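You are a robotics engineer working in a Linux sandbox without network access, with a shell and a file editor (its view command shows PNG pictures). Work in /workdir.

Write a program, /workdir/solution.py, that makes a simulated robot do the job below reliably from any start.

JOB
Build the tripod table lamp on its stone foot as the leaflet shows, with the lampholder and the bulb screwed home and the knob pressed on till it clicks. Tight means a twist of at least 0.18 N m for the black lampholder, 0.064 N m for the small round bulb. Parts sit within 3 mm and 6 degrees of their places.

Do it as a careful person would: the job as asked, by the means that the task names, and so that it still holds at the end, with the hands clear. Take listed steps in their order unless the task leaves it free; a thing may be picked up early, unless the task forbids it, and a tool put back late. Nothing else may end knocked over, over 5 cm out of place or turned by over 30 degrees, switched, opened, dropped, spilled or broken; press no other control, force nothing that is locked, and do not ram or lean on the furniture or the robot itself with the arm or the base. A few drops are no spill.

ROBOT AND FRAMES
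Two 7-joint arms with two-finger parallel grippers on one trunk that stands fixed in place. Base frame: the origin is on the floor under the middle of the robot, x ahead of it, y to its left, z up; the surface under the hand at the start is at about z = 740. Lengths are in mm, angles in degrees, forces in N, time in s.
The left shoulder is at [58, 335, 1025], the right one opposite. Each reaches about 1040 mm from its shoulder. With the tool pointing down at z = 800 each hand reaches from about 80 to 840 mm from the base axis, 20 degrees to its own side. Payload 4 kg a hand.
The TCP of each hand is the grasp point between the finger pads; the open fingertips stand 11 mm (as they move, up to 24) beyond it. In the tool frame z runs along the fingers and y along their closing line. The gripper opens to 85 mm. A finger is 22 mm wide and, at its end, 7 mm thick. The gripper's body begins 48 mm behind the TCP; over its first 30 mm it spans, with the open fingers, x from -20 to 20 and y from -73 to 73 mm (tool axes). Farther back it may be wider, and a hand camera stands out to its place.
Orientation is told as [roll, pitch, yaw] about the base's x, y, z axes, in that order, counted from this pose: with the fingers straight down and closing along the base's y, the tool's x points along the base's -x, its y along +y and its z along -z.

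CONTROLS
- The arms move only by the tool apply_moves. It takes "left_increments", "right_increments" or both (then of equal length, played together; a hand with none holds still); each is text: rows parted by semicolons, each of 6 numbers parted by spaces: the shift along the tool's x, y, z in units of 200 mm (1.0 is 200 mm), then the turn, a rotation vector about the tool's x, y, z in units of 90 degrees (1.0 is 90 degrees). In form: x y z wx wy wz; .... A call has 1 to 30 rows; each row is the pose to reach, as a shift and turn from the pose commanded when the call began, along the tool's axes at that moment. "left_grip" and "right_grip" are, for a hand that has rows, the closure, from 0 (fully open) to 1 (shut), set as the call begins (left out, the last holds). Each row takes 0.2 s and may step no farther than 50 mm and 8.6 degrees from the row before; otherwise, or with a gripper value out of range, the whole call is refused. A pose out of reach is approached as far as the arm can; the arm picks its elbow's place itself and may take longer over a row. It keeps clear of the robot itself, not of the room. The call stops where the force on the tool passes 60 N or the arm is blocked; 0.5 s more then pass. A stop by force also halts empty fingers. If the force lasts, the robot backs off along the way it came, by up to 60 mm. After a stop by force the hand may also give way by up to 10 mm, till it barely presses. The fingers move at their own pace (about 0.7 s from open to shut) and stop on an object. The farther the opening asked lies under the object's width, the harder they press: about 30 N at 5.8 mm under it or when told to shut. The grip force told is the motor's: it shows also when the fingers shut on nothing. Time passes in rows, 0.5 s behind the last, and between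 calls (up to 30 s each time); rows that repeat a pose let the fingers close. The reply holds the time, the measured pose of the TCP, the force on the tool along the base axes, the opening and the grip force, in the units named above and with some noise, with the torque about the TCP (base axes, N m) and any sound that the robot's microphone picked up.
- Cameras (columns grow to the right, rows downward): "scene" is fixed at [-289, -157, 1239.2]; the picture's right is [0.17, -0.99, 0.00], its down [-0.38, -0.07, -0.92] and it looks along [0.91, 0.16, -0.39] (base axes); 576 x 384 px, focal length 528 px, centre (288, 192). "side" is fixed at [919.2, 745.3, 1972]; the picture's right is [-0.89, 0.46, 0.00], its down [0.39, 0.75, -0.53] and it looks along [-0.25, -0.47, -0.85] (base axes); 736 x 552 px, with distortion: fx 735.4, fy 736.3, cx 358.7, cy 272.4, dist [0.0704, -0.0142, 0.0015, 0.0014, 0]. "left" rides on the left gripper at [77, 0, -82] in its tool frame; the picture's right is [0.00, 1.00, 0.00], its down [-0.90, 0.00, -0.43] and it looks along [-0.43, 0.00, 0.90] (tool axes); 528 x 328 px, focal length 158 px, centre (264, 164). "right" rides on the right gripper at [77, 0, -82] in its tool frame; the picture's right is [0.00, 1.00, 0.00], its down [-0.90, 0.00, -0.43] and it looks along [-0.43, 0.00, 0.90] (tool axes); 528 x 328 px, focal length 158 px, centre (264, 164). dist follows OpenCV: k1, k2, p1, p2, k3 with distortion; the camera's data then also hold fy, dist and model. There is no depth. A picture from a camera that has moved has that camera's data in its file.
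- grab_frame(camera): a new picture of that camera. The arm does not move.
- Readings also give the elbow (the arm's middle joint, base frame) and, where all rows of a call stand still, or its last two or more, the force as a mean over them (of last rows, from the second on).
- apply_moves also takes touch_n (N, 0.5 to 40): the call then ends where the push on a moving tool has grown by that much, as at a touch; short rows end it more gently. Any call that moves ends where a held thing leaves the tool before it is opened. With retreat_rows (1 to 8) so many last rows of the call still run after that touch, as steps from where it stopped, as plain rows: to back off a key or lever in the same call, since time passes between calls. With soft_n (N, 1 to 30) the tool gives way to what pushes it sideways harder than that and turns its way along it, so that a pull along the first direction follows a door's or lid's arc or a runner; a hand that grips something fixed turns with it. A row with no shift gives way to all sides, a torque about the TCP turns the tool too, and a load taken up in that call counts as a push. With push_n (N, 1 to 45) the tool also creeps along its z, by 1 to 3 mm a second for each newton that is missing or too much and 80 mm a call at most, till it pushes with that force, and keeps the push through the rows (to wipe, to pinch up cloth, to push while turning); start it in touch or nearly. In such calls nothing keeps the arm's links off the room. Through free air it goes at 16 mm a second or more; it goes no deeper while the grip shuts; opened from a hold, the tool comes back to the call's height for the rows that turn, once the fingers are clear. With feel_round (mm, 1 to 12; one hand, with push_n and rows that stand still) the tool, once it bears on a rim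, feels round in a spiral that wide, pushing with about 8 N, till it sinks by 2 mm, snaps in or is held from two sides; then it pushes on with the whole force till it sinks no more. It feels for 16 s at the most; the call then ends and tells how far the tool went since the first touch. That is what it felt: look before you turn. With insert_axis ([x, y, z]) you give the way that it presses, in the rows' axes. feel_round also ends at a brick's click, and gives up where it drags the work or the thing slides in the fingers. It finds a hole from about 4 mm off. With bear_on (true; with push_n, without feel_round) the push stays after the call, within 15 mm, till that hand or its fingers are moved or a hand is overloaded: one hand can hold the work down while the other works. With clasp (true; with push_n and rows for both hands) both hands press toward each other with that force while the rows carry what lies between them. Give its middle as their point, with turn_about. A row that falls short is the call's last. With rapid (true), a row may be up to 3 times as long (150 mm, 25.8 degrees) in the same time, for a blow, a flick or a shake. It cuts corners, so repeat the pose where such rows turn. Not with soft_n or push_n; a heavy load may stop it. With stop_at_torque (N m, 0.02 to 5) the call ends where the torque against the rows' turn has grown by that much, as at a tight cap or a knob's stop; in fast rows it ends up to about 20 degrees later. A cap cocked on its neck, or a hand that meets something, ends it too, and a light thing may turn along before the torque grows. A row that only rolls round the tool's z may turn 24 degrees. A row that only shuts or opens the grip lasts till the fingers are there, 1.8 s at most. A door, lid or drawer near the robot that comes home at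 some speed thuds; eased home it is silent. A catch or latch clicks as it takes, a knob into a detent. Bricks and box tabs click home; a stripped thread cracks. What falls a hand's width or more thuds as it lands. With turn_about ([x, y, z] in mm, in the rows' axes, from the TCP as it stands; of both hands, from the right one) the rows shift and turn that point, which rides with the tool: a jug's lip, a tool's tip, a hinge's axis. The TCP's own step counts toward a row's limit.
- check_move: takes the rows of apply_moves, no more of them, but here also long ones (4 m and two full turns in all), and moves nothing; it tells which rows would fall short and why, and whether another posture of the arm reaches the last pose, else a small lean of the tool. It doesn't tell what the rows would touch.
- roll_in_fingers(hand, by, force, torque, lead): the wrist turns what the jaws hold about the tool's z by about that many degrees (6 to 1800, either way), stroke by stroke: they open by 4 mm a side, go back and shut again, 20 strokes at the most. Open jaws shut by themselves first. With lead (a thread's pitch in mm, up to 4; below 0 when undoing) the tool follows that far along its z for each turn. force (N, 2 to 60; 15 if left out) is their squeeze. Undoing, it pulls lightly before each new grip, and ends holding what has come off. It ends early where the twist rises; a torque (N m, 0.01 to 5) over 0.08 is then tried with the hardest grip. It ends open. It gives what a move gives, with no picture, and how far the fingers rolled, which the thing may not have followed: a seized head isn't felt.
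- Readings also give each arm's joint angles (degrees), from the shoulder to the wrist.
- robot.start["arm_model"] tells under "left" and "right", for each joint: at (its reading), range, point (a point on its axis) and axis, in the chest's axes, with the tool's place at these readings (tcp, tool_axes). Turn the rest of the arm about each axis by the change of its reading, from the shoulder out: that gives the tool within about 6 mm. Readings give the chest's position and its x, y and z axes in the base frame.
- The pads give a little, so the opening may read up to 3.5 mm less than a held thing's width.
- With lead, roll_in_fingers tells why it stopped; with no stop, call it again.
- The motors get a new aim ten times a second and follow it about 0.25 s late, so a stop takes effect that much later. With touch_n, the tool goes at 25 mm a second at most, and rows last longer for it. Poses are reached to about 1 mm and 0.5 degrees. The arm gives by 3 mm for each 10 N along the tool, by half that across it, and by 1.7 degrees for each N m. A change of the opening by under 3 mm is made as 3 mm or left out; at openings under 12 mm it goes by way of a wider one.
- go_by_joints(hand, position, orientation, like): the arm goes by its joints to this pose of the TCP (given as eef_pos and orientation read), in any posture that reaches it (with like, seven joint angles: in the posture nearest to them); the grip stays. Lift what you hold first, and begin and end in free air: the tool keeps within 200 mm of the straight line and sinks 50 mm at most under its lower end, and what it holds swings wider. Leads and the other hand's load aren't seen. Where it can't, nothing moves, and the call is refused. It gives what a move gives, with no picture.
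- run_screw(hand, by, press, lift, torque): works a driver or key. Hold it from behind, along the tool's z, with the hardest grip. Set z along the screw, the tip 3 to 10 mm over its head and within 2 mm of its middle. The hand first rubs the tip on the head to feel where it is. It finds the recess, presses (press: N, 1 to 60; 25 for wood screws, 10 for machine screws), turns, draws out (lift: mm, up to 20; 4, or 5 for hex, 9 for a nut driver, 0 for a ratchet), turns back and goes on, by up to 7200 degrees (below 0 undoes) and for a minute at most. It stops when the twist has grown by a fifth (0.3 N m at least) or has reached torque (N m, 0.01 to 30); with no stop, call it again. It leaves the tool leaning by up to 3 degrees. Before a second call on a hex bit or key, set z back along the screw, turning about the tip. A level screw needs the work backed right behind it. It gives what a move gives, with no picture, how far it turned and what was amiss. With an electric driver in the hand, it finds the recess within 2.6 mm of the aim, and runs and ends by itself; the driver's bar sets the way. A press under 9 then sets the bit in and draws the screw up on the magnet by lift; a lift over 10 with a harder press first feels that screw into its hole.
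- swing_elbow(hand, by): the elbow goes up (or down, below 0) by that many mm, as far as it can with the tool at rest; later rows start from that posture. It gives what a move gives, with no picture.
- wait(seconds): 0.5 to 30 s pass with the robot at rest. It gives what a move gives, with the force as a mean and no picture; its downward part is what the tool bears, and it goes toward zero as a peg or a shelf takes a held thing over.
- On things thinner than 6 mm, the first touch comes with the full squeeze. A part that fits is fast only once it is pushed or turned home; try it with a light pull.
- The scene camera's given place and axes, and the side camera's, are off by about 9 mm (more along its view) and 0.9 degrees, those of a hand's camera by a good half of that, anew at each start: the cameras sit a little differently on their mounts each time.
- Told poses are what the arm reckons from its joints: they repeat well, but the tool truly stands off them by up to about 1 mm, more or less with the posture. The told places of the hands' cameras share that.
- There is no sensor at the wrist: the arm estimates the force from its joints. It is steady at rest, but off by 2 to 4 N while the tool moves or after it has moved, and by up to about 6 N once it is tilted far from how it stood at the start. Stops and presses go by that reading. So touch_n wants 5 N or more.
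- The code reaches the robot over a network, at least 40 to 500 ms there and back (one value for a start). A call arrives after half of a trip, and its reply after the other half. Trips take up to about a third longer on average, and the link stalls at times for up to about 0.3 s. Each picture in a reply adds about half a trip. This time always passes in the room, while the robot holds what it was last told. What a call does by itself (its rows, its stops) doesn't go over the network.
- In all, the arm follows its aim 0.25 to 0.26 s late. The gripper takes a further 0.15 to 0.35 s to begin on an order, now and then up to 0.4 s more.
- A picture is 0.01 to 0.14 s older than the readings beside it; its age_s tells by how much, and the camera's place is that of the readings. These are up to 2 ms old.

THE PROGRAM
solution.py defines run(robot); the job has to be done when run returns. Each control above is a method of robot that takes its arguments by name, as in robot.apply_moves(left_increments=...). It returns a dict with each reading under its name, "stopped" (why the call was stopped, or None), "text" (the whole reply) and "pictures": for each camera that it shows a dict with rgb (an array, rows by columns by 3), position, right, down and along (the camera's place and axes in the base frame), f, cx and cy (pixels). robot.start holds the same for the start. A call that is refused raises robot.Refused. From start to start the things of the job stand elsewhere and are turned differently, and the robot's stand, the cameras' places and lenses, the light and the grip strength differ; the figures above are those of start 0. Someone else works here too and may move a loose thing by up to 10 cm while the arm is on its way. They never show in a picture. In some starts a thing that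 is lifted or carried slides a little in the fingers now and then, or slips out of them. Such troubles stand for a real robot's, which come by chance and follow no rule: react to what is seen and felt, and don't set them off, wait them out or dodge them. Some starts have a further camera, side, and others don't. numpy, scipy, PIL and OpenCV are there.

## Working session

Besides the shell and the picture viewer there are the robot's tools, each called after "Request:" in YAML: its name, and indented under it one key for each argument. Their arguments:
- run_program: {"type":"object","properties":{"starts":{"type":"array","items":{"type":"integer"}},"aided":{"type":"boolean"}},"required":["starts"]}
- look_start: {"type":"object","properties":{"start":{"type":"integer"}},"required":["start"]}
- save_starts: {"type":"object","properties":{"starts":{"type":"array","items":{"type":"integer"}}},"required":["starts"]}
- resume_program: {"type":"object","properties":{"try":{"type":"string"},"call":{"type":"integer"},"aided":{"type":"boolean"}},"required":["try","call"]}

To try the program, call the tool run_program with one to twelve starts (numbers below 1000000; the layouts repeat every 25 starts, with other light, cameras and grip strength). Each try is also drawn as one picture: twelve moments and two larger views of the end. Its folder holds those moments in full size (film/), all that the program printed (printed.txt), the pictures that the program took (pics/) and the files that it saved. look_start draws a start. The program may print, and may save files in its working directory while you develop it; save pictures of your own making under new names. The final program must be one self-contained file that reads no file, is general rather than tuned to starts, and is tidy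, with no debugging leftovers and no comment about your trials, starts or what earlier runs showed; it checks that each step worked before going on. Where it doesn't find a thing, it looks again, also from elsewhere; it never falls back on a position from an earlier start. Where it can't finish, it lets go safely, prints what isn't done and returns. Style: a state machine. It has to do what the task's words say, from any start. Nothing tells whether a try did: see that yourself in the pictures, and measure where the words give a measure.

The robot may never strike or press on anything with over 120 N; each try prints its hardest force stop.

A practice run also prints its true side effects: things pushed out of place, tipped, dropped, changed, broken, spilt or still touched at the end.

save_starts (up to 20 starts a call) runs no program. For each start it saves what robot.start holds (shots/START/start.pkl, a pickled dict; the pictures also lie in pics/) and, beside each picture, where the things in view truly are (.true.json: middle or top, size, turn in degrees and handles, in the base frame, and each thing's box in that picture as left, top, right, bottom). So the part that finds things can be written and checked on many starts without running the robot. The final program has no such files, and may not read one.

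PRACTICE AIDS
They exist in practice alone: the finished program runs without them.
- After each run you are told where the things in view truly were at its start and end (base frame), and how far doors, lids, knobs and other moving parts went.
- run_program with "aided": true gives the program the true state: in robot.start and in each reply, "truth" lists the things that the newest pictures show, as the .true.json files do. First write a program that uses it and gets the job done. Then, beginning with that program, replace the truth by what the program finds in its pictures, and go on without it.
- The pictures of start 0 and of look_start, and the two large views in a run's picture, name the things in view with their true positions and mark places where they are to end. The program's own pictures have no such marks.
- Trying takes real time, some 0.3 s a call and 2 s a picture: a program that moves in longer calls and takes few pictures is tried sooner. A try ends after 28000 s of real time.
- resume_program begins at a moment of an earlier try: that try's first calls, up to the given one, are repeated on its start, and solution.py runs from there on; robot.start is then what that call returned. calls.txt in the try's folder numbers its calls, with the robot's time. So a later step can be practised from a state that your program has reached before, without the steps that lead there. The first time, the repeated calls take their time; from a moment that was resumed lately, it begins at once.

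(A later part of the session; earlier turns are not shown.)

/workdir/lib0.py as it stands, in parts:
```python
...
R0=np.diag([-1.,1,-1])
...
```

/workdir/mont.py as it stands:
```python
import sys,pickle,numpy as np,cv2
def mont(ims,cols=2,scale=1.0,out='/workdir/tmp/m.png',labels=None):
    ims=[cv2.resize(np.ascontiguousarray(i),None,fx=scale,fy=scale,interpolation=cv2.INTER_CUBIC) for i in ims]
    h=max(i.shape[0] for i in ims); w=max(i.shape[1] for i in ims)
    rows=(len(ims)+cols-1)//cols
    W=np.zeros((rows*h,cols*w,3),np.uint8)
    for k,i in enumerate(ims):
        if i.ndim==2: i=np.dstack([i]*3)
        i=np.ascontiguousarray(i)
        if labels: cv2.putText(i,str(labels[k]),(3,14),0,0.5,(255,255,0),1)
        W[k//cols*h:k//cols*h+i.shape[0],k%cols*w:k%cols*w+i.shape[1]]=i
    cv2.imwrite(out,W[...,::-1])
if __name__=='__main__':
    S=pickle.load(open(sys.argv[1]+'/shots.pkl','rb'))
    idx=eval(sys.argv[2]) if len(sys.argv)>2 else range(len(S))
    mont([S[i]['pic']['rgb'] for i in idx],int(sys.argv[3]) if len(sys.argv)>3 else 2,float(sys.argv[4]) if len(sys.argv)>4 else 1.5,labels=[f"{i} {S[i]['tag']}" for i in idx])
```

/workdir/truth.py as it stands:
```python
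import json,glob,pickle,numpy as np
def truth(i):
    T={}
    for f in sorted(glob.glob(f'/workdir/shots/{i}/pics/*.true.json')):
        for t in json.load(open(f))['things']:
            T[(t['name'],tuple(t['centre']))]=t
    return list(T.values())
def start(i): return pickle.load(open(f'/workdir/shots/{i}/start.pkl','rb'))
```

View /workdir/tmp/m.png

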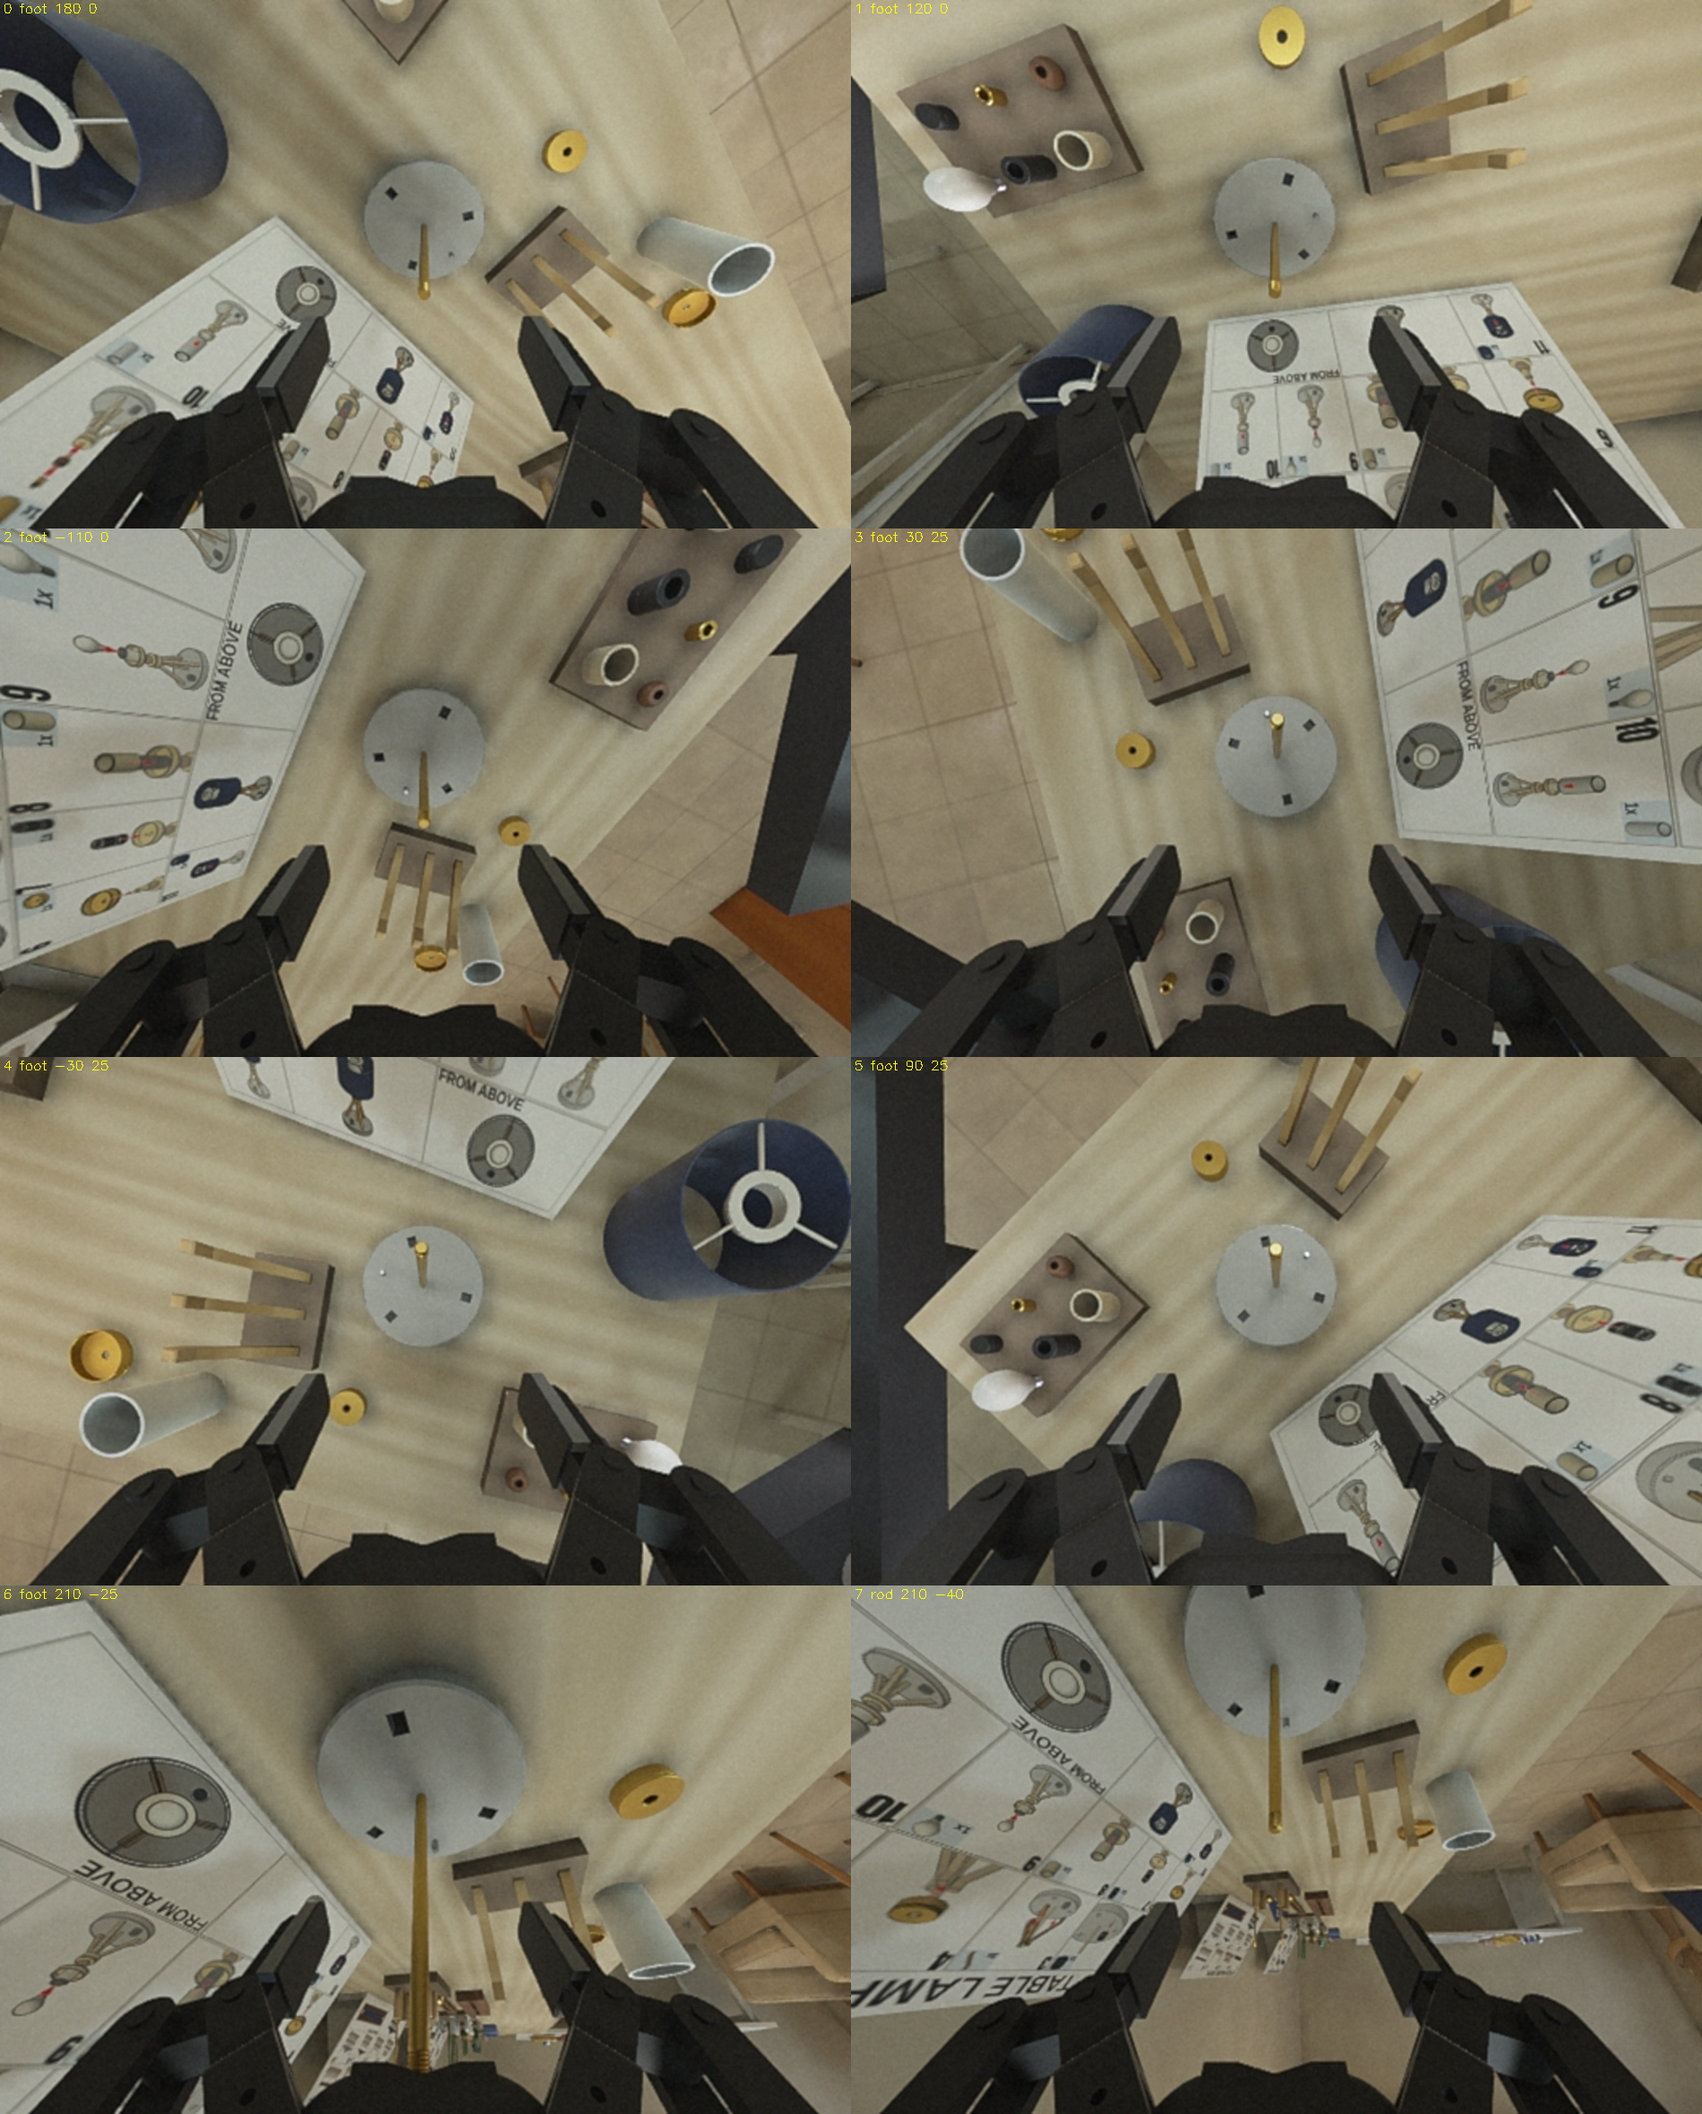

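```bash
cd /workdir; python3 - <<'E'
from mont import *
S=pickle.load(open('runs/005_start0/shots.pkl','rb'))
idx=[8,10,12,13,14,15,17,18]
mont([S[i]['pic']['rgb'][10:260,114:414] for i in idx],4,1.6,labels=[f"{i} {S[i]['tag']}" for i in idx])
idx=[19,20,21,22,23,24,25,26,27,28,29,30]
mont([S[i]['pic']['rgb'][20:240,144:384] for i in idx],4,2,out='tmp/n.png',labels=[f"{i} {S[i]['tag']}" for i in idx])
E
```

```text
(no output)
```

View /workdir/tmp/m.png

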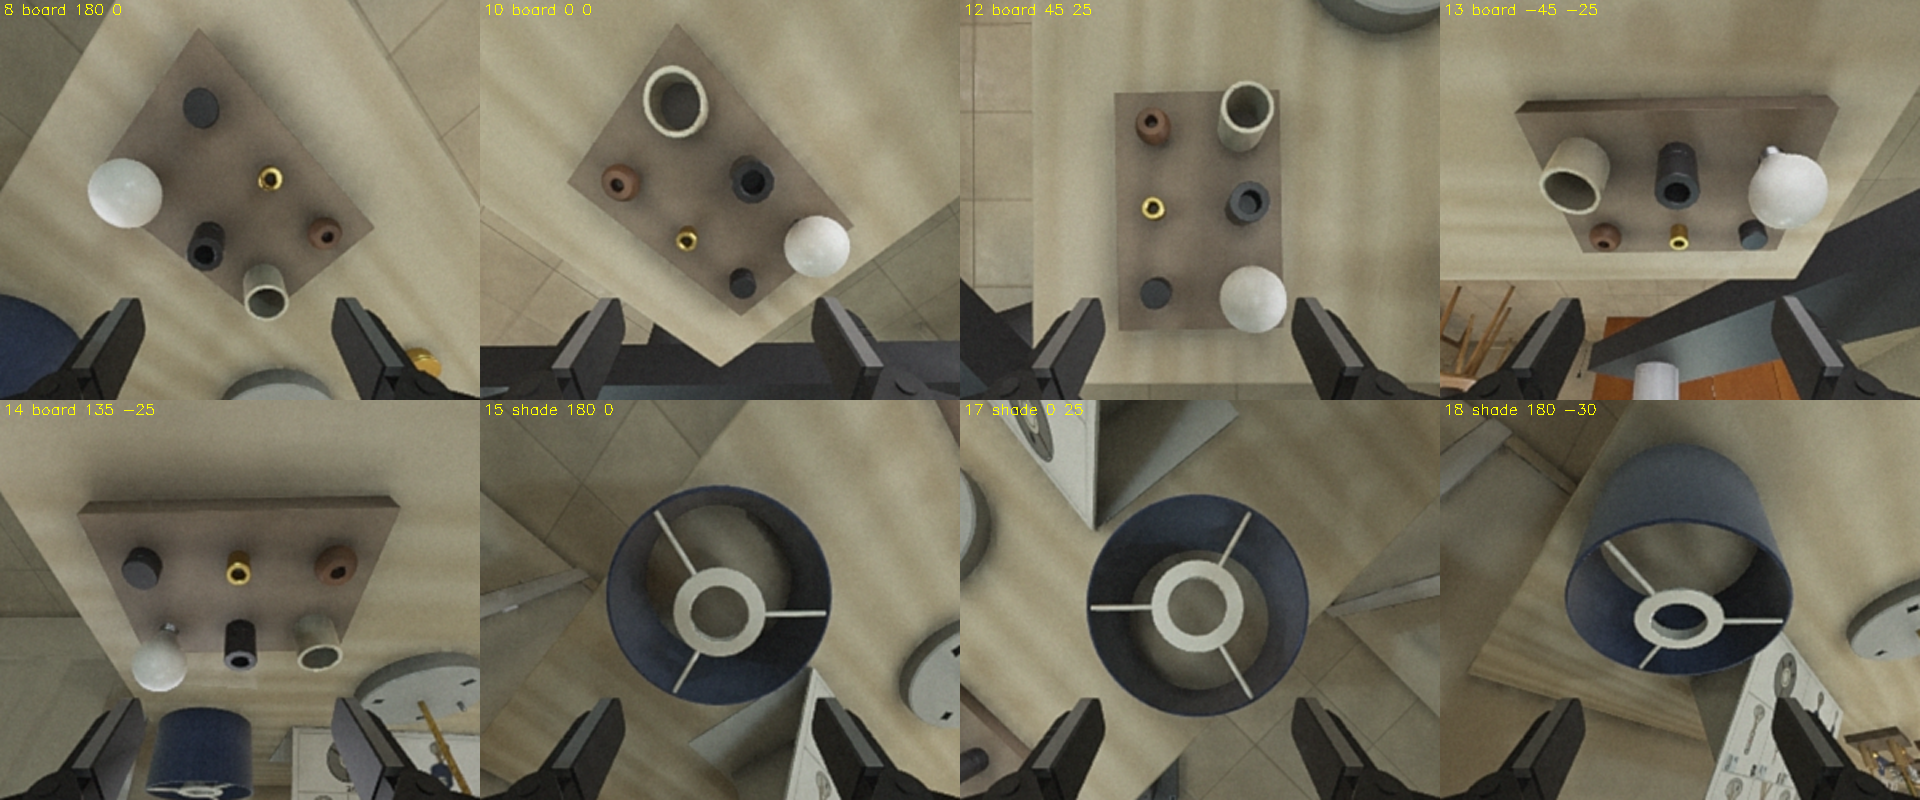

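View /workdir/tmp/n.png

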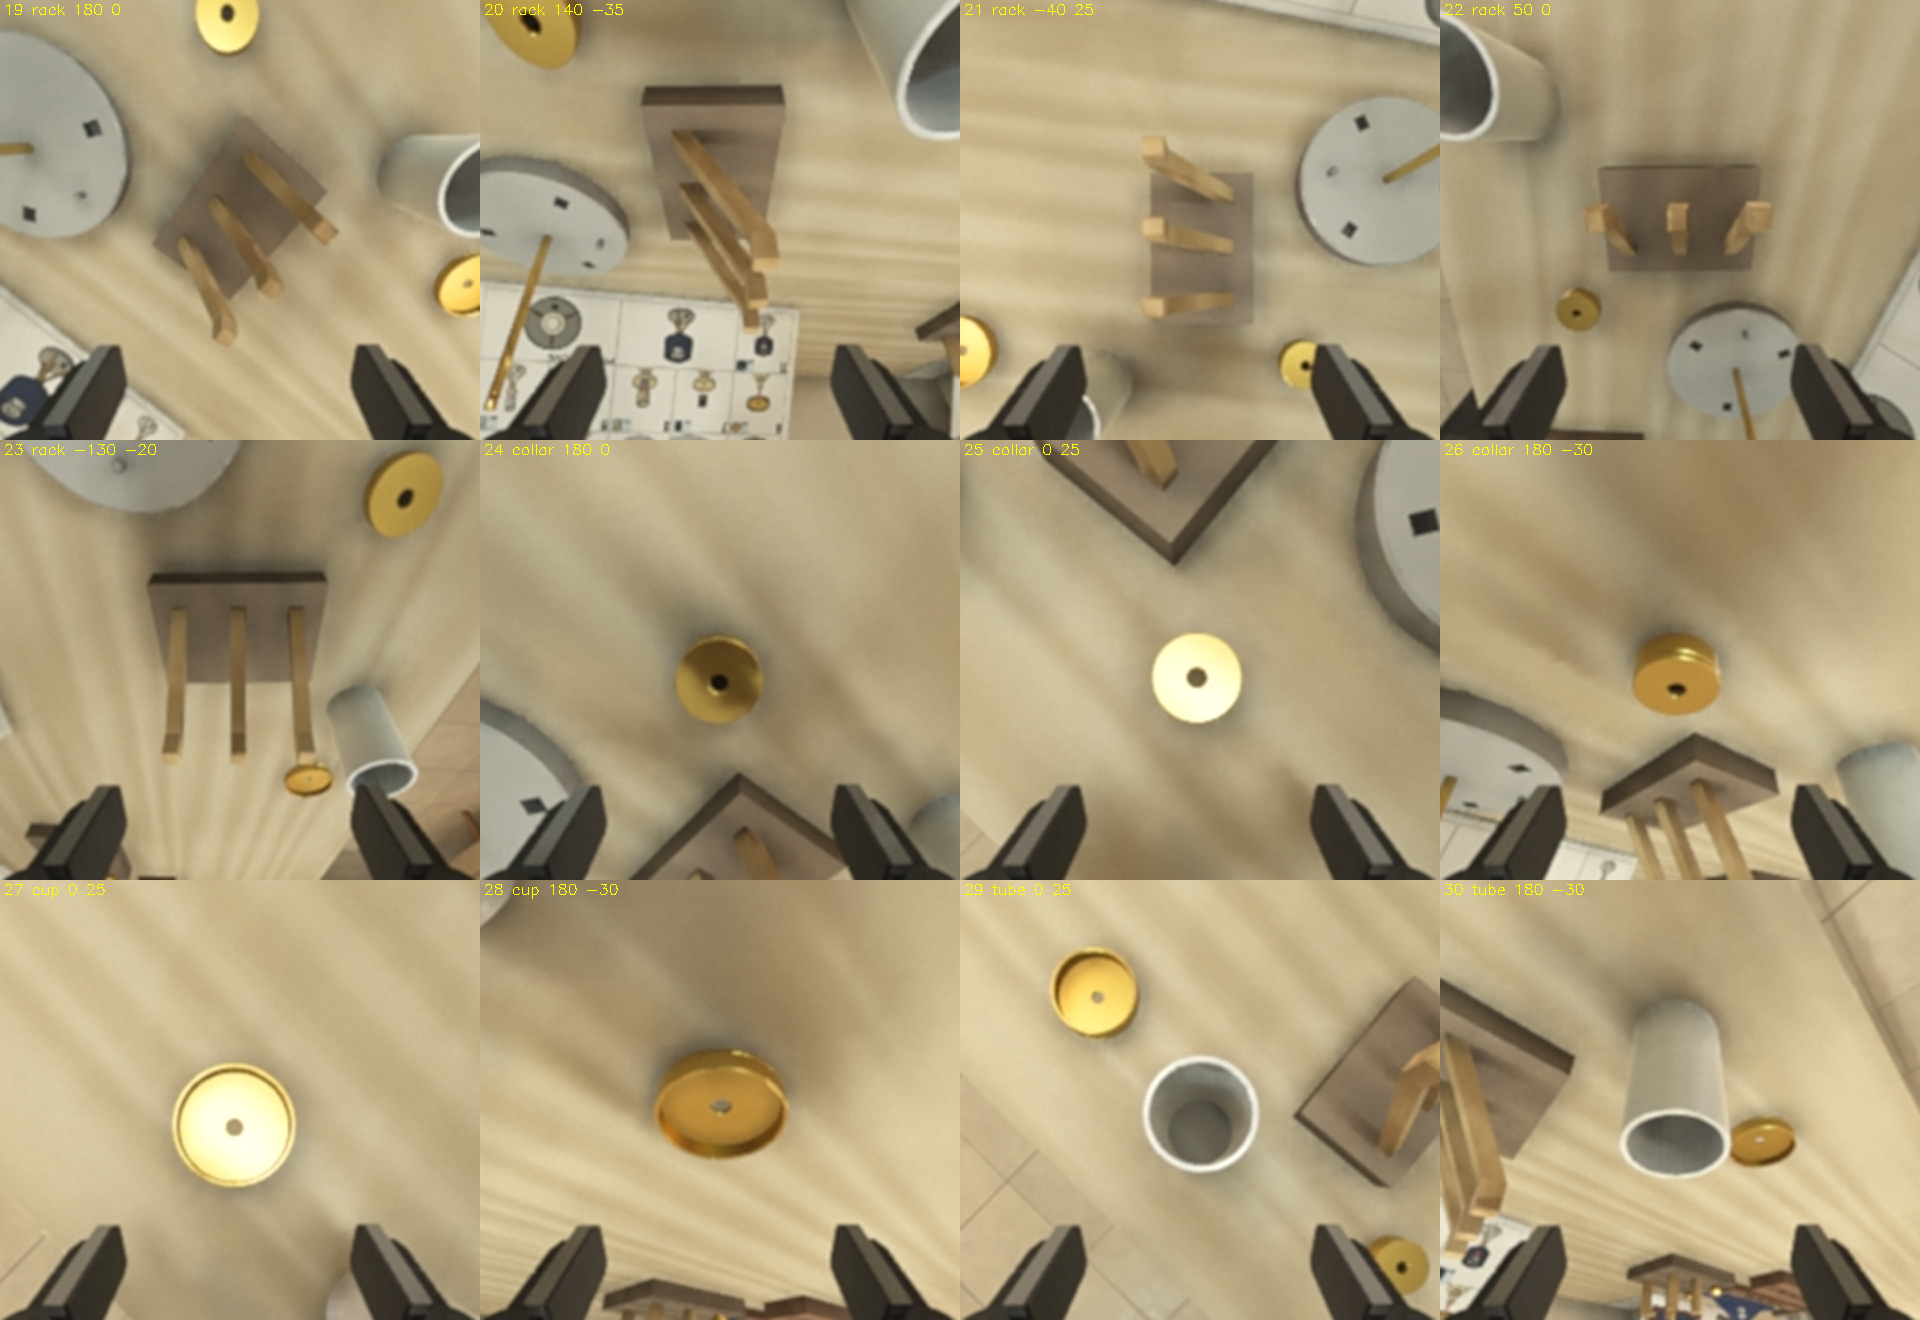

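```bash
cd /workdir; cat > fit0.py <<'E'
import numpy as np, cv2, pickle
from scipy.spatial.transform import Rotation as Rot
from scipy.ndimage import map_coordinates
from scipy.optimize import least_squares
from mont import mont
class V:
    def __init__(s,sh):
        p=sh['pic']; s.hand=sh['cam']; s.rgb=p['rgb']; s.tag=sh['tag']
        R=np.array([p['right'],p['down'],p['along']]).T; u,_,vt=np.linalg.svd(R); s.R0=u@vt; s.c0=np.array(p['position'])
        s.f=p['f']; s.cc=np.array([p['cx'],p['cy']]); s.img=cv2.GaussianBlur(p['rgb'].astype(np.float32),(0,0),0.6)
        s.set(np.zeros(8))
    def set(s,k):
        s.c=s.c0+s.R0@k[:3]; s.R=s.R0@Rot.from_rotvec(k[3:6],degrees=True).as_matrix(); s.ff=s.f+k[6]; s.k1=k[7]
    def proj(s,P):
        q=(P-s.c)@s.R; x=q[...,:2]/np.maximum(q[...,2:],1)
        return x*(1+s.k1*(x**2).sum(-1,keepdims=True))*s.ff+s.cc-0.5
    def ray(s,uv):
        x=(np.array(uv,float)+0.5-s.cc)/s.ff; return s.R@np.r_[x,1]
    def onz(s,uv,z):
        d=s.ray(uv); return s.c+d*(z-s.c[2])/d[2]
    def ok(s,uv):
        u,v=uv.T; a=np.abs(u-264)
        return (u>4)&(u<523)&(v>4)&(v<285)&~((v>190)&(a>50)&(a<95+(v-190)*2))
def circ(c,r,n=36):
    t=np.arange(n)*2*np.pi/n; o=np.c_[np.cos(t),np.sin(t),0*t]
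    return np.array(c)+r*o,np.c_[-o[:,1],o[:,0],0*t]
def seg(a,b,n,m=0.15):
    t=np.linspace(m,1-m,n)[:,None]; a=np.array(a,float); b=np.array(b,float)
    return a+(b-a)*t,np.tile((b-a)/np.linalg.norm(b-a),(n,1))
def cat(L): return np.vstack([a for a,b in L]),np.vstack([b for a,b in L])
def poly(P,n,m=0.15): return cat([seg(P[i],P[(i+1)%len(P)],n,m) for i in range(len(P))])
def sil(eye,c,r,z0,z1,n=6):
    d=eye[:2]-np.array(c[:2]); D=np.linalg.norm(d); a=np.arctan2(d[1],d[0]); b=np.arccos(min(1,r/D))
    return cat([seg([c[0]+r*np.cos(a+s*b),c[1]+r*np.sin(a+s*b),z0],[c[0]+r*np.cos(a+s*b),c[1]+r*np.sin(a+s*b),z1],n) for s in(1,-1)])
def search(v,P,T,rng):
    uv=v.proj(P); t=v.proj(P+T*.5)-uv; t/=np.linalg.norm(t,axis=1,keepdims=True)+1e-9; n=np.c_[t[:,1],-t[:,0]]
    s=np.arange(-rng-1,rng+1.01,0.25); q=uv[:,None]+n[:,None]*s[None,:,None]
    pr=0
    for o in(-.7,0,.7):
        qq=(q+t[:,None]*o).astype(np.float32)
        pr=pr+cv2.remap(v.img,qq[...,0],qq[...,1],cv2.INTER_CUBIC,borderMode=cv2.BORDER_REPLICATE)/3
    g=np.linalg.norm(pr[:,4:]-pr[:,:-4],axis=2); s=s[2:-2]
    pk=(g[:,1:-1]>=g[:,2:])&(g[:,1:-1]>g[:,:-2]); sc=np.where(pk,g[:,1:-1]*np.exp(-.5*(s[1:-1]/rng)**2),0)
    i=sc.argmax(1)+1; r=np.arange(len(P)); a,b,c=g[r,i-1],g[r,i],g[r,i+1]
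    d=s[i]+0.25*0.5*(a-c)/np.minimum(a-2*b+c,-1e-6)
    ok=(sc.max(1)>4)&v.ok(uv)&(((P-v.c)@v.R)[:,2]>30)
    return uv+n*d[:,None],n,ok*np.minimum(1,b/20)
def solve(views,model,par,free,rngs=(6,4,3,2,1.5,1.5),verbose=True):
    keys=[(k,i) for k in free for i in (free[k] if free[k] is not None else range(len(par[k])))]
    def put(x):
        for (k,i),a in zip(keys,x): par[k][i]=a
        for v in views: v.set(par[v.hand])
    x=np.array([par[k][i] for k,i in keys],float); put(x)
    for rng in rngs:
        obs=[search(v,*model(v,par),rng) for v in views]
        x0=x.copy()
        def res(x):
            put(x)
            return np.concatenate([((v.proj(model(v,par)[0])-e)*n).sum(1)*w for v,(e,n,w) in zip(views,obs)]+[(x-x0)*0.01])
        o=least_squares(res,x,loss='cauchy',f_scale=max(.25,rng/6),max_nfev=8,x_scale='jac'); x=o.x; put(x)
        r=res(x); r=r[np.abs(r)>1e-4]
        if verbose: print(rng,len(r),np.median(np.abs(r)).round(3))
def draw(v,P,sc=3,box=None):
    im=cv2.resize(v.rgb,None,fx=sc,fy=sc,interpolation=cv2.INTER_CUBIC)
    for u in (v.proj(P)+.5)*sc-.5:
        if abs(u).max()<5000: cv2.circle(im,(int(round(u[0])),int(round(u[1]))),1,(255,0,255),-1)
    if box: im=im[box[1]*sc:box[3]*sc,box[0]*sc:box[2]*sc]
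    return im
def U(a): a=np.radians(a); return np.array([np.cos(a),np.sin(a),0])
E
cat > f1.py <<'E'
from fit0 import *
S=pickle.load(open('runs/005_start0/shots.pkl','rb')); W=[V(s) for s in S]
par=dict(right=np.zeros(8),left=np.zeros(8),foot=np.array([647,-27,758,70.,134,52,5.5,5.5,4,910]),shade=np.array([548,-312,835,75.,835,31,20]),tube=np.array([671,270,832,28.,25]),
 board=np.array([387,-72,758,-134.,90,62.5]),collar=np.array([569,122,756,20.5,4.5]),rack=np.array([702,125,762,-130.,42.5,62.5]))
sc=1736/1900*1.8
for i,pts in [(0,[(399,197),(477,220),(420,270),(460,259)])]:
    for p in pts:
        q=W[i].onz(np.array(p)/sc,758)-[647,-27,0]; print(q,np.hypot(*q[:2]),np.degrees(np.arctan2(q[1],q[0])))
par['foot'][4]=224
def rect(c,a,hx,hy): return [np.array(c)+U(a)*hx*i+U(a+90)*hy*j for i,j in[(1,1),(-1,1),(-1,-1),(1,-1)]]
def model(v,p):
    f=p['foot']; L=[circ(f[:3],f[3],48),sil(v.c,f,f[8],765,890)]
    for k in range(3): L.append(poly(rect(f[:3]+U(f[4]+120*k)*f[5],f[4]+120*k,f[6],f[7]),2,.3))
    s=p['shade']; L+=[circ(s[:3],s[3]),circ([s[0],s[1],s[4]],s[5],24),circ([s[0],s[1],s[4]],s[6],20)]
    s=p['tube']; L+=[circ(s[:3],s[3],24),circ(s[:3],s[4],24)]
    s=p['collar']; L+=[circ(s[:3],s[3],20),circ(s[:3],s[4],8)]
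    for n in('board','rack'):
        s=p[n]; L.append(poly(rect(s[:3],s[3],s[4],s[5]),8))
    return cat(L)
if __name__=='__main__':
    vs=W[:27]
    solve(vs,model,par,dict(right=range(6),left=range(6)),(6,4,3))
    solve(vs,model,par,dict(right=range(6),left=range(6),foot=range(9),shade=None,tube=None,board=None,collar=None,rack=None),(3,2,1.5))
    np.set_printoptions(precision=2,suppress=True)
    for k in par: print(k,par[k])
    pickle.dump(par,open('tmp/par1.pkl','wb'))
    mont([draw(W[i],model(W[i],par)[0],2) for i in (0,3,6,19)],2)
E
time python3 f1.py
```

```text
[-34.33088326 -38.16134988 758.        ] 51.331259192816105 -131.97532208041775
[ -8.7461014   48.66949209 758.        ] 49.44910261788201 100.1875444268382
[ 54.04317913 -17.30086456 758.        ] 56.744912767106946 -17.751448742072736
[ 39.31420446  31.51575585 758.        ] 50.38699772249874 38.71698456079864
6 3945 0.57
4 3925 0.518
3 3889 0.488
3 3923 0.295
2 3930 0.277
1.5 3872 0.264
right [0.57 0.32 3.01 0.48 0.23 0.11 0.   0.  ]
left [ 1.22  1.67 -1.9   0.04 -0.11  0.11  0.    0.  ]
foot [647.4  -26.88 759.49  69.53 223.52  51.44   5.75   4.73   3.48 910.  ]
shade [ 547.9  -312.06  832.99   75.19  832.97   31.21   19.75]
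tube [670.55 271.88 831.31  24.56  24.56]
board [ 386.62  -72.18  756.99 -133.9    90.16   62.6 ]
collar [569.55 122.8  755.02  20.17   4.08]
rack [ 702.94  126.19  760.94 -129.82   42.42   62.94]
real	0m31.964s
user	0m36.182s
sys	0m0.264s
```

View /workdir/tmp/m.png

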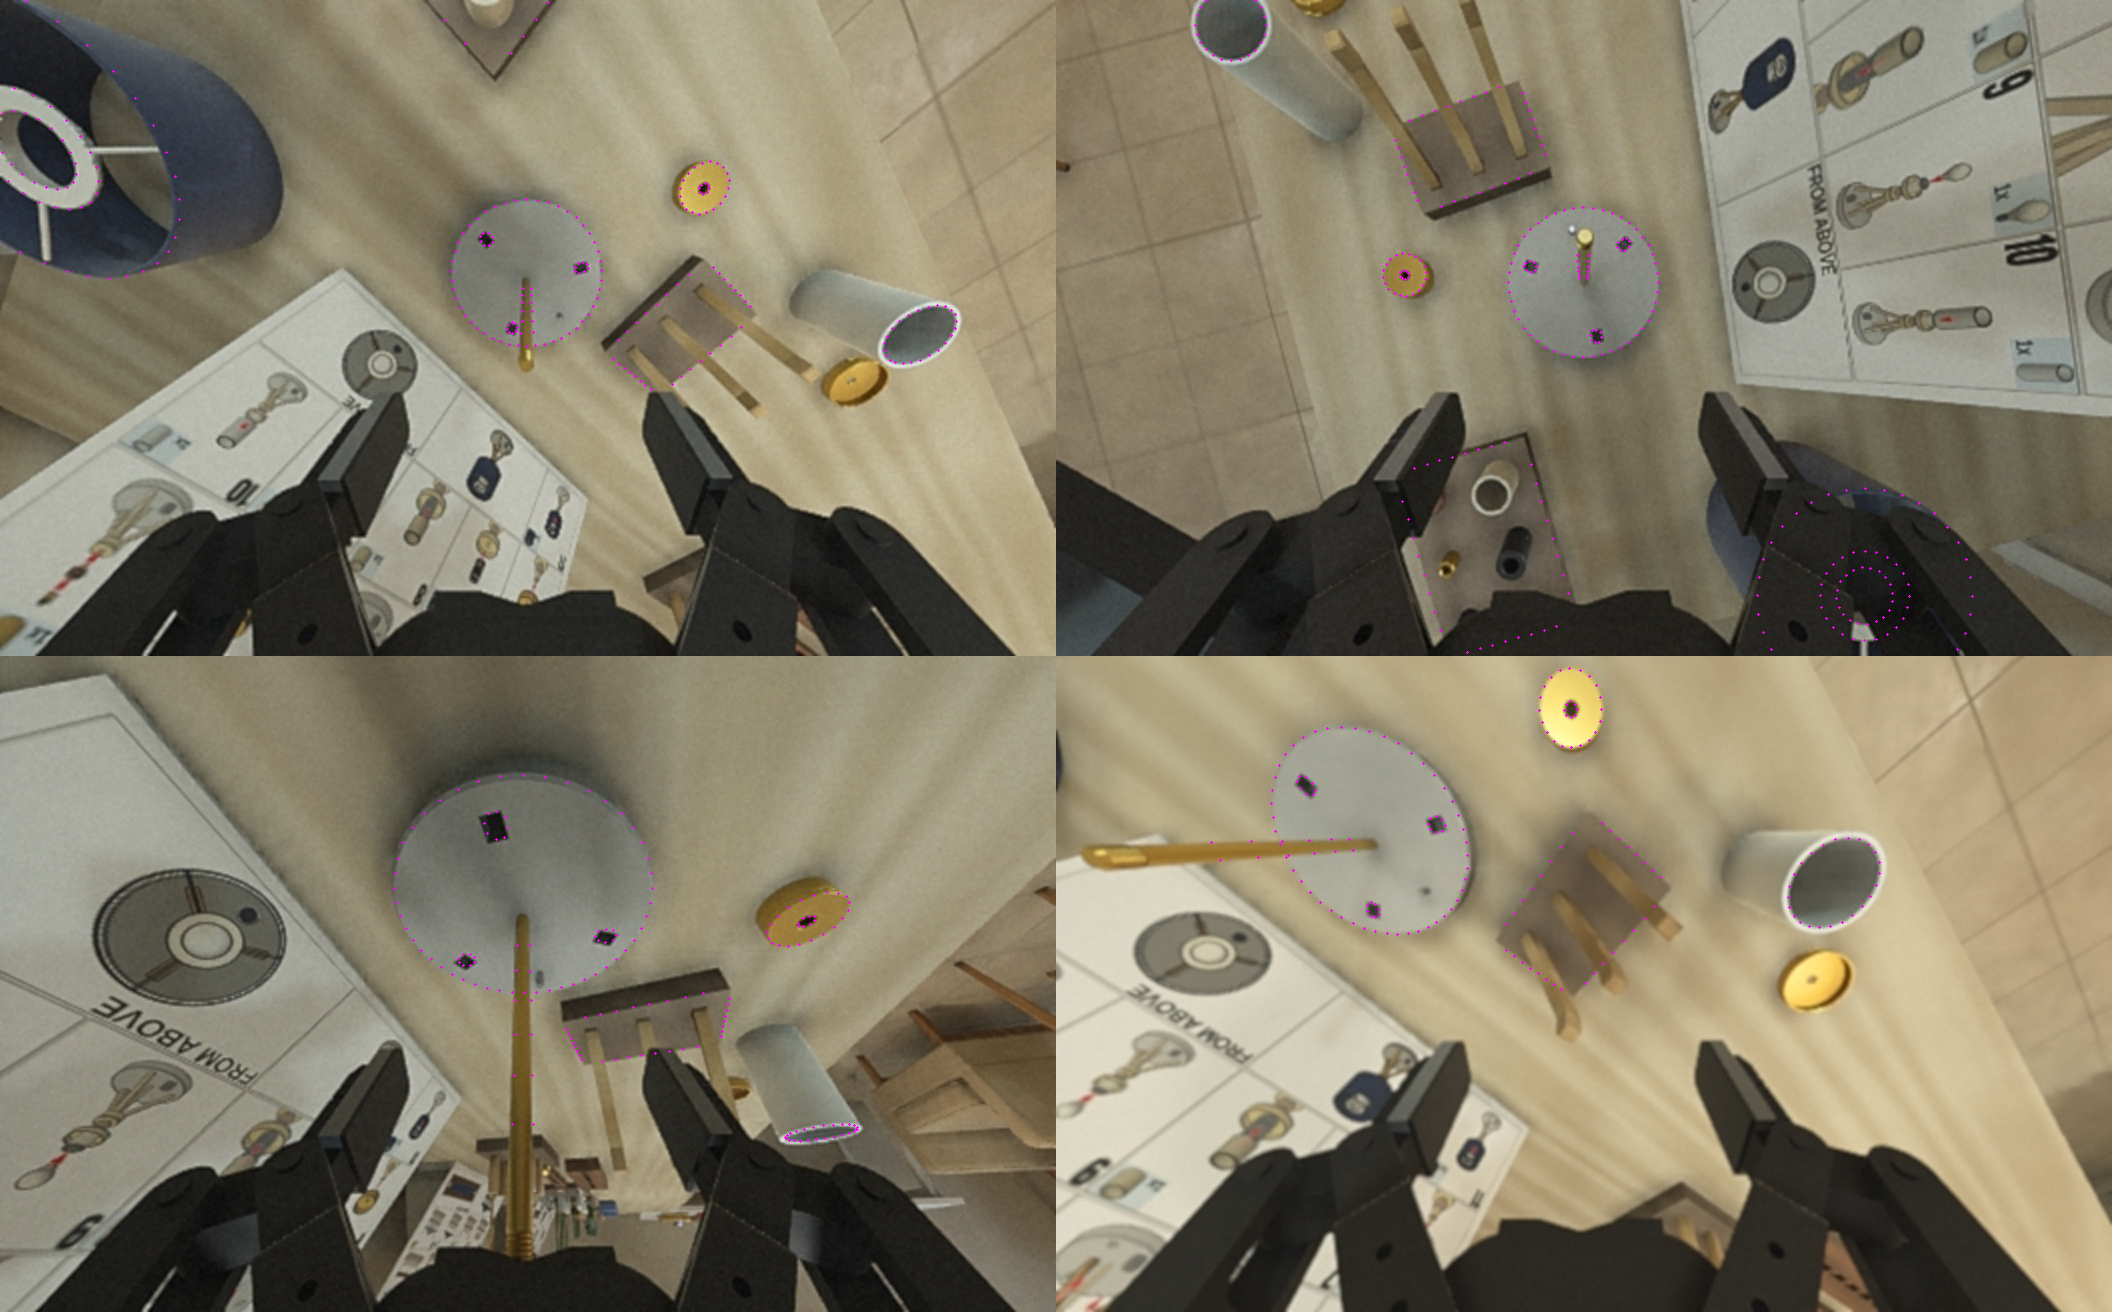

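```bash
cd /workdir; cat > f2.py <<'E'
from f1 import *
import fit0
par.update(pickle.load(open('tmp/par1.pkl','rb')))
par['tube'][3]=28
np.set_printoptions(precision=3,suppress=True,linewidth=150)
vs=W[:27]
solve(vs,model,par,dict(right=range(8),left=range(8),foot=range(9),shade=None,tube=None,board=None,collar=None,rack=None),(1.5,1.5))
for k in par: print(k,par[k])
pickle.dump(par,open('tmp/par2.pkl','wb'))
import copy
for v in vs:
    p=copy.deepcopy(par)
    solve([v],model,p,{v.hand:range(6)},(1.5,1.5),False)
    e,n,w=search(v,*model(v,p),1.5); r=((v.proj(model(v,p)[0])-e)*n).sum(1)[w>.5]
    print(v.tag,v.R0@(p[v.hand]-par[v.hand])[:3],v.R0@(p[v.hand]-par[v.hand])[3:6],len(r),np.median(abs(r)).round(2))
E
time python3 f2.py
```

```text
[-34.33088326 -38.16134988 758.        ] 51.331259192816105 -131.97532208041775
[ -8.7461014   48.66949209 758.        ] 49.44910261788201 100.1875444268382
[ 54.04317913 -17.30086456 758.        ] 56.744912767106946 -17.751448742072736
[ 39.31420446  31.51575585 758.        ] 50.38699772249874 38.71698456079864
1.5 3887 0.251
1.5 3866 0.247
right [ 0.49   0.556  4.042  0.526  0.247  0.124 -1.217  0.002]
left [ 1.059  1.628 -0.139  0.027 -0.072  0.135 -1.306 -0.002]
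foot [647.318 -26.946 759.761  69.617 223.485  51.491   5.674   4.72    3.503 910.   ]
shade [ 547.843 -312.034  833.425   75.058  832.933   31.238   19.736]
tube [670.595 271.695 831.349  28.028  24.527]
board [ 386.602  -72.192  757.282 -133.938   90.164   62.61 ]
collar [569.478 122.92  755.183  20.161   4.048]
rack [ 702.827  126.398  761.031 -129.844   42.545   62.9  ]
foot 180 0 [-0.396  1.271 -0.092] [-0.122 -0.105  0.017] 232 0.18
foot 120 0 [0.052 1.589 0.396] [-0.238 -0.048  0.023] 168 0.19
foot -110 0 [0.205 1.147 1.065] [-0.171 -0.054  0.033] 194 0.2
foot 30 25 [-1.602  0.631 -0.105] [-0.057 -0.202 -0.099] 174 0.11
foot -30 25 [-0.314  1.024  0.077] [-0.093 -0.074 -0.002] 236 0.18
foot 90 25 [ 0.145 -0.065  0.176] [-0.029  0.001 -0.063] 166 0.16
foot 210 -25 [ 0.595  0.802 -1.967] [0.251 0.065 0.012] 122 0.23
rod 210 -40 [-2.778  1.055  0.451] [-0.135 -0.321 -0.307] 159 0.2
board 180 0 [ 0.177 -0.543 -0.256] [0.108 0.078 0.213] 60 0.15
board 90 0 [-0.548 -0.109 -0.165] [-0.009 -0.101  0.053] 52 0.07
board 0 0 [ 0.364  0.818 -0.309] [-0.151  0.077 -0.012] 29 0.06
board -90 0 [ 1.361 -1.867 -1.073] [0.631 0.268 0.007] 102 0.25
board 45 25 [-0.051 -1.185 -0.858] [ 0.249 -0.115  0.146] 39 0.11
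board -45 -25 [1.199 0.197 0.225] [-0.063  0.247  0.07 ] 55 0.24
board 135 -25 [-0.058 -0.08   0.279] [0.03  0.133 0.067] 168 0.3
shade 180 0 [ 0.082  0.114 -0.126] [-0.017  0.081  0.016] 184 0.23
shade 90 0 [ 1.153 -1.625  0.373] [0.558 0.473 0.28 ] 78 0.1
shade 0 25 [0.586 0.365 0.092] [-0.122  0.176 -0.072] 159 0.23
shade 180 -30 [ 0.15  -0.006  0.277] [ 0.026 -0.005 -0.046] 186 0.26
rack 180 0 [-0.309  0.744  0.232] [-0.219 -0.088 -0.026] 177 0.16
rack 140 -35 [ 0.084 -0.307  0.199] [0.03  0.046 0.113] 235 0.31
rack -40 25 [-0.427  0.447  0.251] [-0.073 -0.078  0.05 ] 124 0.24
rack 50 0 [-0.029  0.455  0.132] [-0.187 -0.083 -0.052] 174 0.2
rack -130 -20 [-0.696 -0.245  1.174] [-0.064 -0.107 -0.087] 108 0.16
collar 180 0 [ 1.649 -2.025  5.014] [0.609 1.283 0.276] 76 0.25
collar 0 25 [ 0.314  0.441 -1.026] [-0.105  0.119 -0.399] 74 0.26
collar 180 -30 [-0.661 -1.748  2.07 ] [0.173 0.48  0.384] 98 0.22
real	0m21.591s
user	0m23.266s
sys	0m0.144s
```

```bash
cd /workdir; python3 - <<'E'
from truth import *
SH={'L':np.array([58.,335]),'R':np.array([58.,-335])}
print('     foot       legs(tops max)   board      shade     collar    cup      tube   (L/R distance)')
for i in range(25):
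    T=truth(i); r=f'{i:2d} '
    for n in ['stone lamp foot','oak lamp leg','small round bulb','navy lampshade','brass leg collar','brass lamp cup','opal diffuser tube']:
        P=[np.array(t['centre'][:2])-(22*np.array([np.cos(np.radians(t['yaw'])),np.sin(np.radians(t['yaw']))]) if 'oak' in n else 0) for t in T if t['name']==n]
        if not P: r+='    -       '; continue
        r+='  %4d/%4d '%tuple(max(np.linalg.norm(p-SH[h]) for p in P) for h in 'LR')
    print(r)
E
cat > f3.py <<'E'
from f1 import *
par.update(pickle.load(open('tmp/par2.pkl','rb')))
for v in W: v.set(par[v.hand])
# rectify onto the leg's side plane
def rect_plane(v,o,a,b,w,h,sc):
    i,j=np.meshgrid(np.arange(w*sc)/sc,np.arange(h*sc)/sc)
    uv=v.proj(o+i[...,None]*a+j[...,None]*b).astype(np.float32)
    return cv2.remap(v.rgb,uv[...,0],uv[...,1],cv2.INTER_CUBIC)
r=par['rack']; a=U(r[3]+180); b=U(r[3]+90)
ims=[]
for i,off in [(20,-47),(19,-47),(0,-47),(4,47)]:
    o=np.r_[r[:2],875]+b*off-a*45
    im=rect_plane(W[i],o,a,-np.array([0,0,1.]),90,130,5)
    for k in range(0,130,10): im[k*5,::4]=(255,0,0)
    for k in range(5,90,10): im[::4,k*5]=(255,0,0)
    ims.append(im)
mont(ims,4)
E
python3 f3.py >/dev/null
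```

```text
     foot       legs(tops max)   board      shade     collar    cup      tube   (L/R distance)
 0    691/ 664    725/ 826    565/ 367    811/ 490    553/ 685    714/ 986    616/ 861 
 1    869/ 678    756/ 725    686/ 329    859/ 489    784/ 850    682/ 596    675/ 798 
 2    714/ 632    732/ 818    646/ 332    780/ 483    575/ 567    736/ 910    805/ 783 
 3    396/ 822    473/1002    315/ 528    444/ 682    231/ 737    303/ 923    546/1091 
 4    746/ 641    840/ 852    689/ 340    940/ 603    635/ 602    618/ 686    882/ 693 
 5    752/ 617    638/ 669    594/ 310    781/ 467    752/ 800    591/ 794    595/ 512 
 6    423/ 796    315/ 832    351/ 521    532/ 653    230/ 683    416/ 956    428/1030 
 7    385/ 815    358/ 944    353/ 503    481/ 691    531/1061    223/ 778    538/ 996 
 8    763/ 676    682/ 806    559/ 404    823/ 528    575/ 612    667/ 881    851/ 880 
 9    752/ 614    631/ 692    586/ 294    742/ 414    846/ 808    598/ 830    762/ 821 
10    436/ 817    371/ 943    319/ 588    437/ 654    491/ 975    475/1067    222/ 751 
11    439/ 825    308/ 854    350/ 543    562/ 717    487/ 987    478/1049    378/ 984 
12    753/ 685    726/ 843    601/ 343    748/ 489    802/ 807    601/ 681    768/ 942 
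13    740/ 642    684/ 797    563/ 399    777/ 495    613/ 663    721/ 948    825/ 812 
14    458/ 925    337/ 900    343/ 557    501/ 693    206/ 731    367/ 986    543/1078 
15    804/ 738    703/ 814    594/ 435    753/ 507    896/ 879    730/ 917    609/ 655 
16    657/ 690    586/ 850    490/ 432    622/ 440    630/ 567    667/ 857    712/ 989 
17    705/ 682    772/ 886    505/ 482    762/ 516    633/ 881    924/1029    529/ 749 
18    676/ 706    707/ 889    508/ 411    689/ 490    492/ 686    798/1004    782/ 892 
19    407/ 798    297/ 835    345/ 483    468/ 653    466/ 920    344/ 961    520/1089 
20    638/ 651    673/ 811    574/ 370    825/ 572    647/ 515    783/ 810    493/ 723 
21    366/ 767    372/ 906    408/ 469    622/ 729    219/ 723    405/1007    478/ 999 
22    719/ 671    634/ 826    545/ 420    683/ 465    731/ 834    731/ 949    549/ 663 
23    683/ 546    663/ 739    647/ 265    774/ 416    553/ 493    754/ 889    827/ 774 
24    808/ 582    696/ 716    700/ 373   1020/ 611    657/ 559    782/ 757    806/ 900 
```

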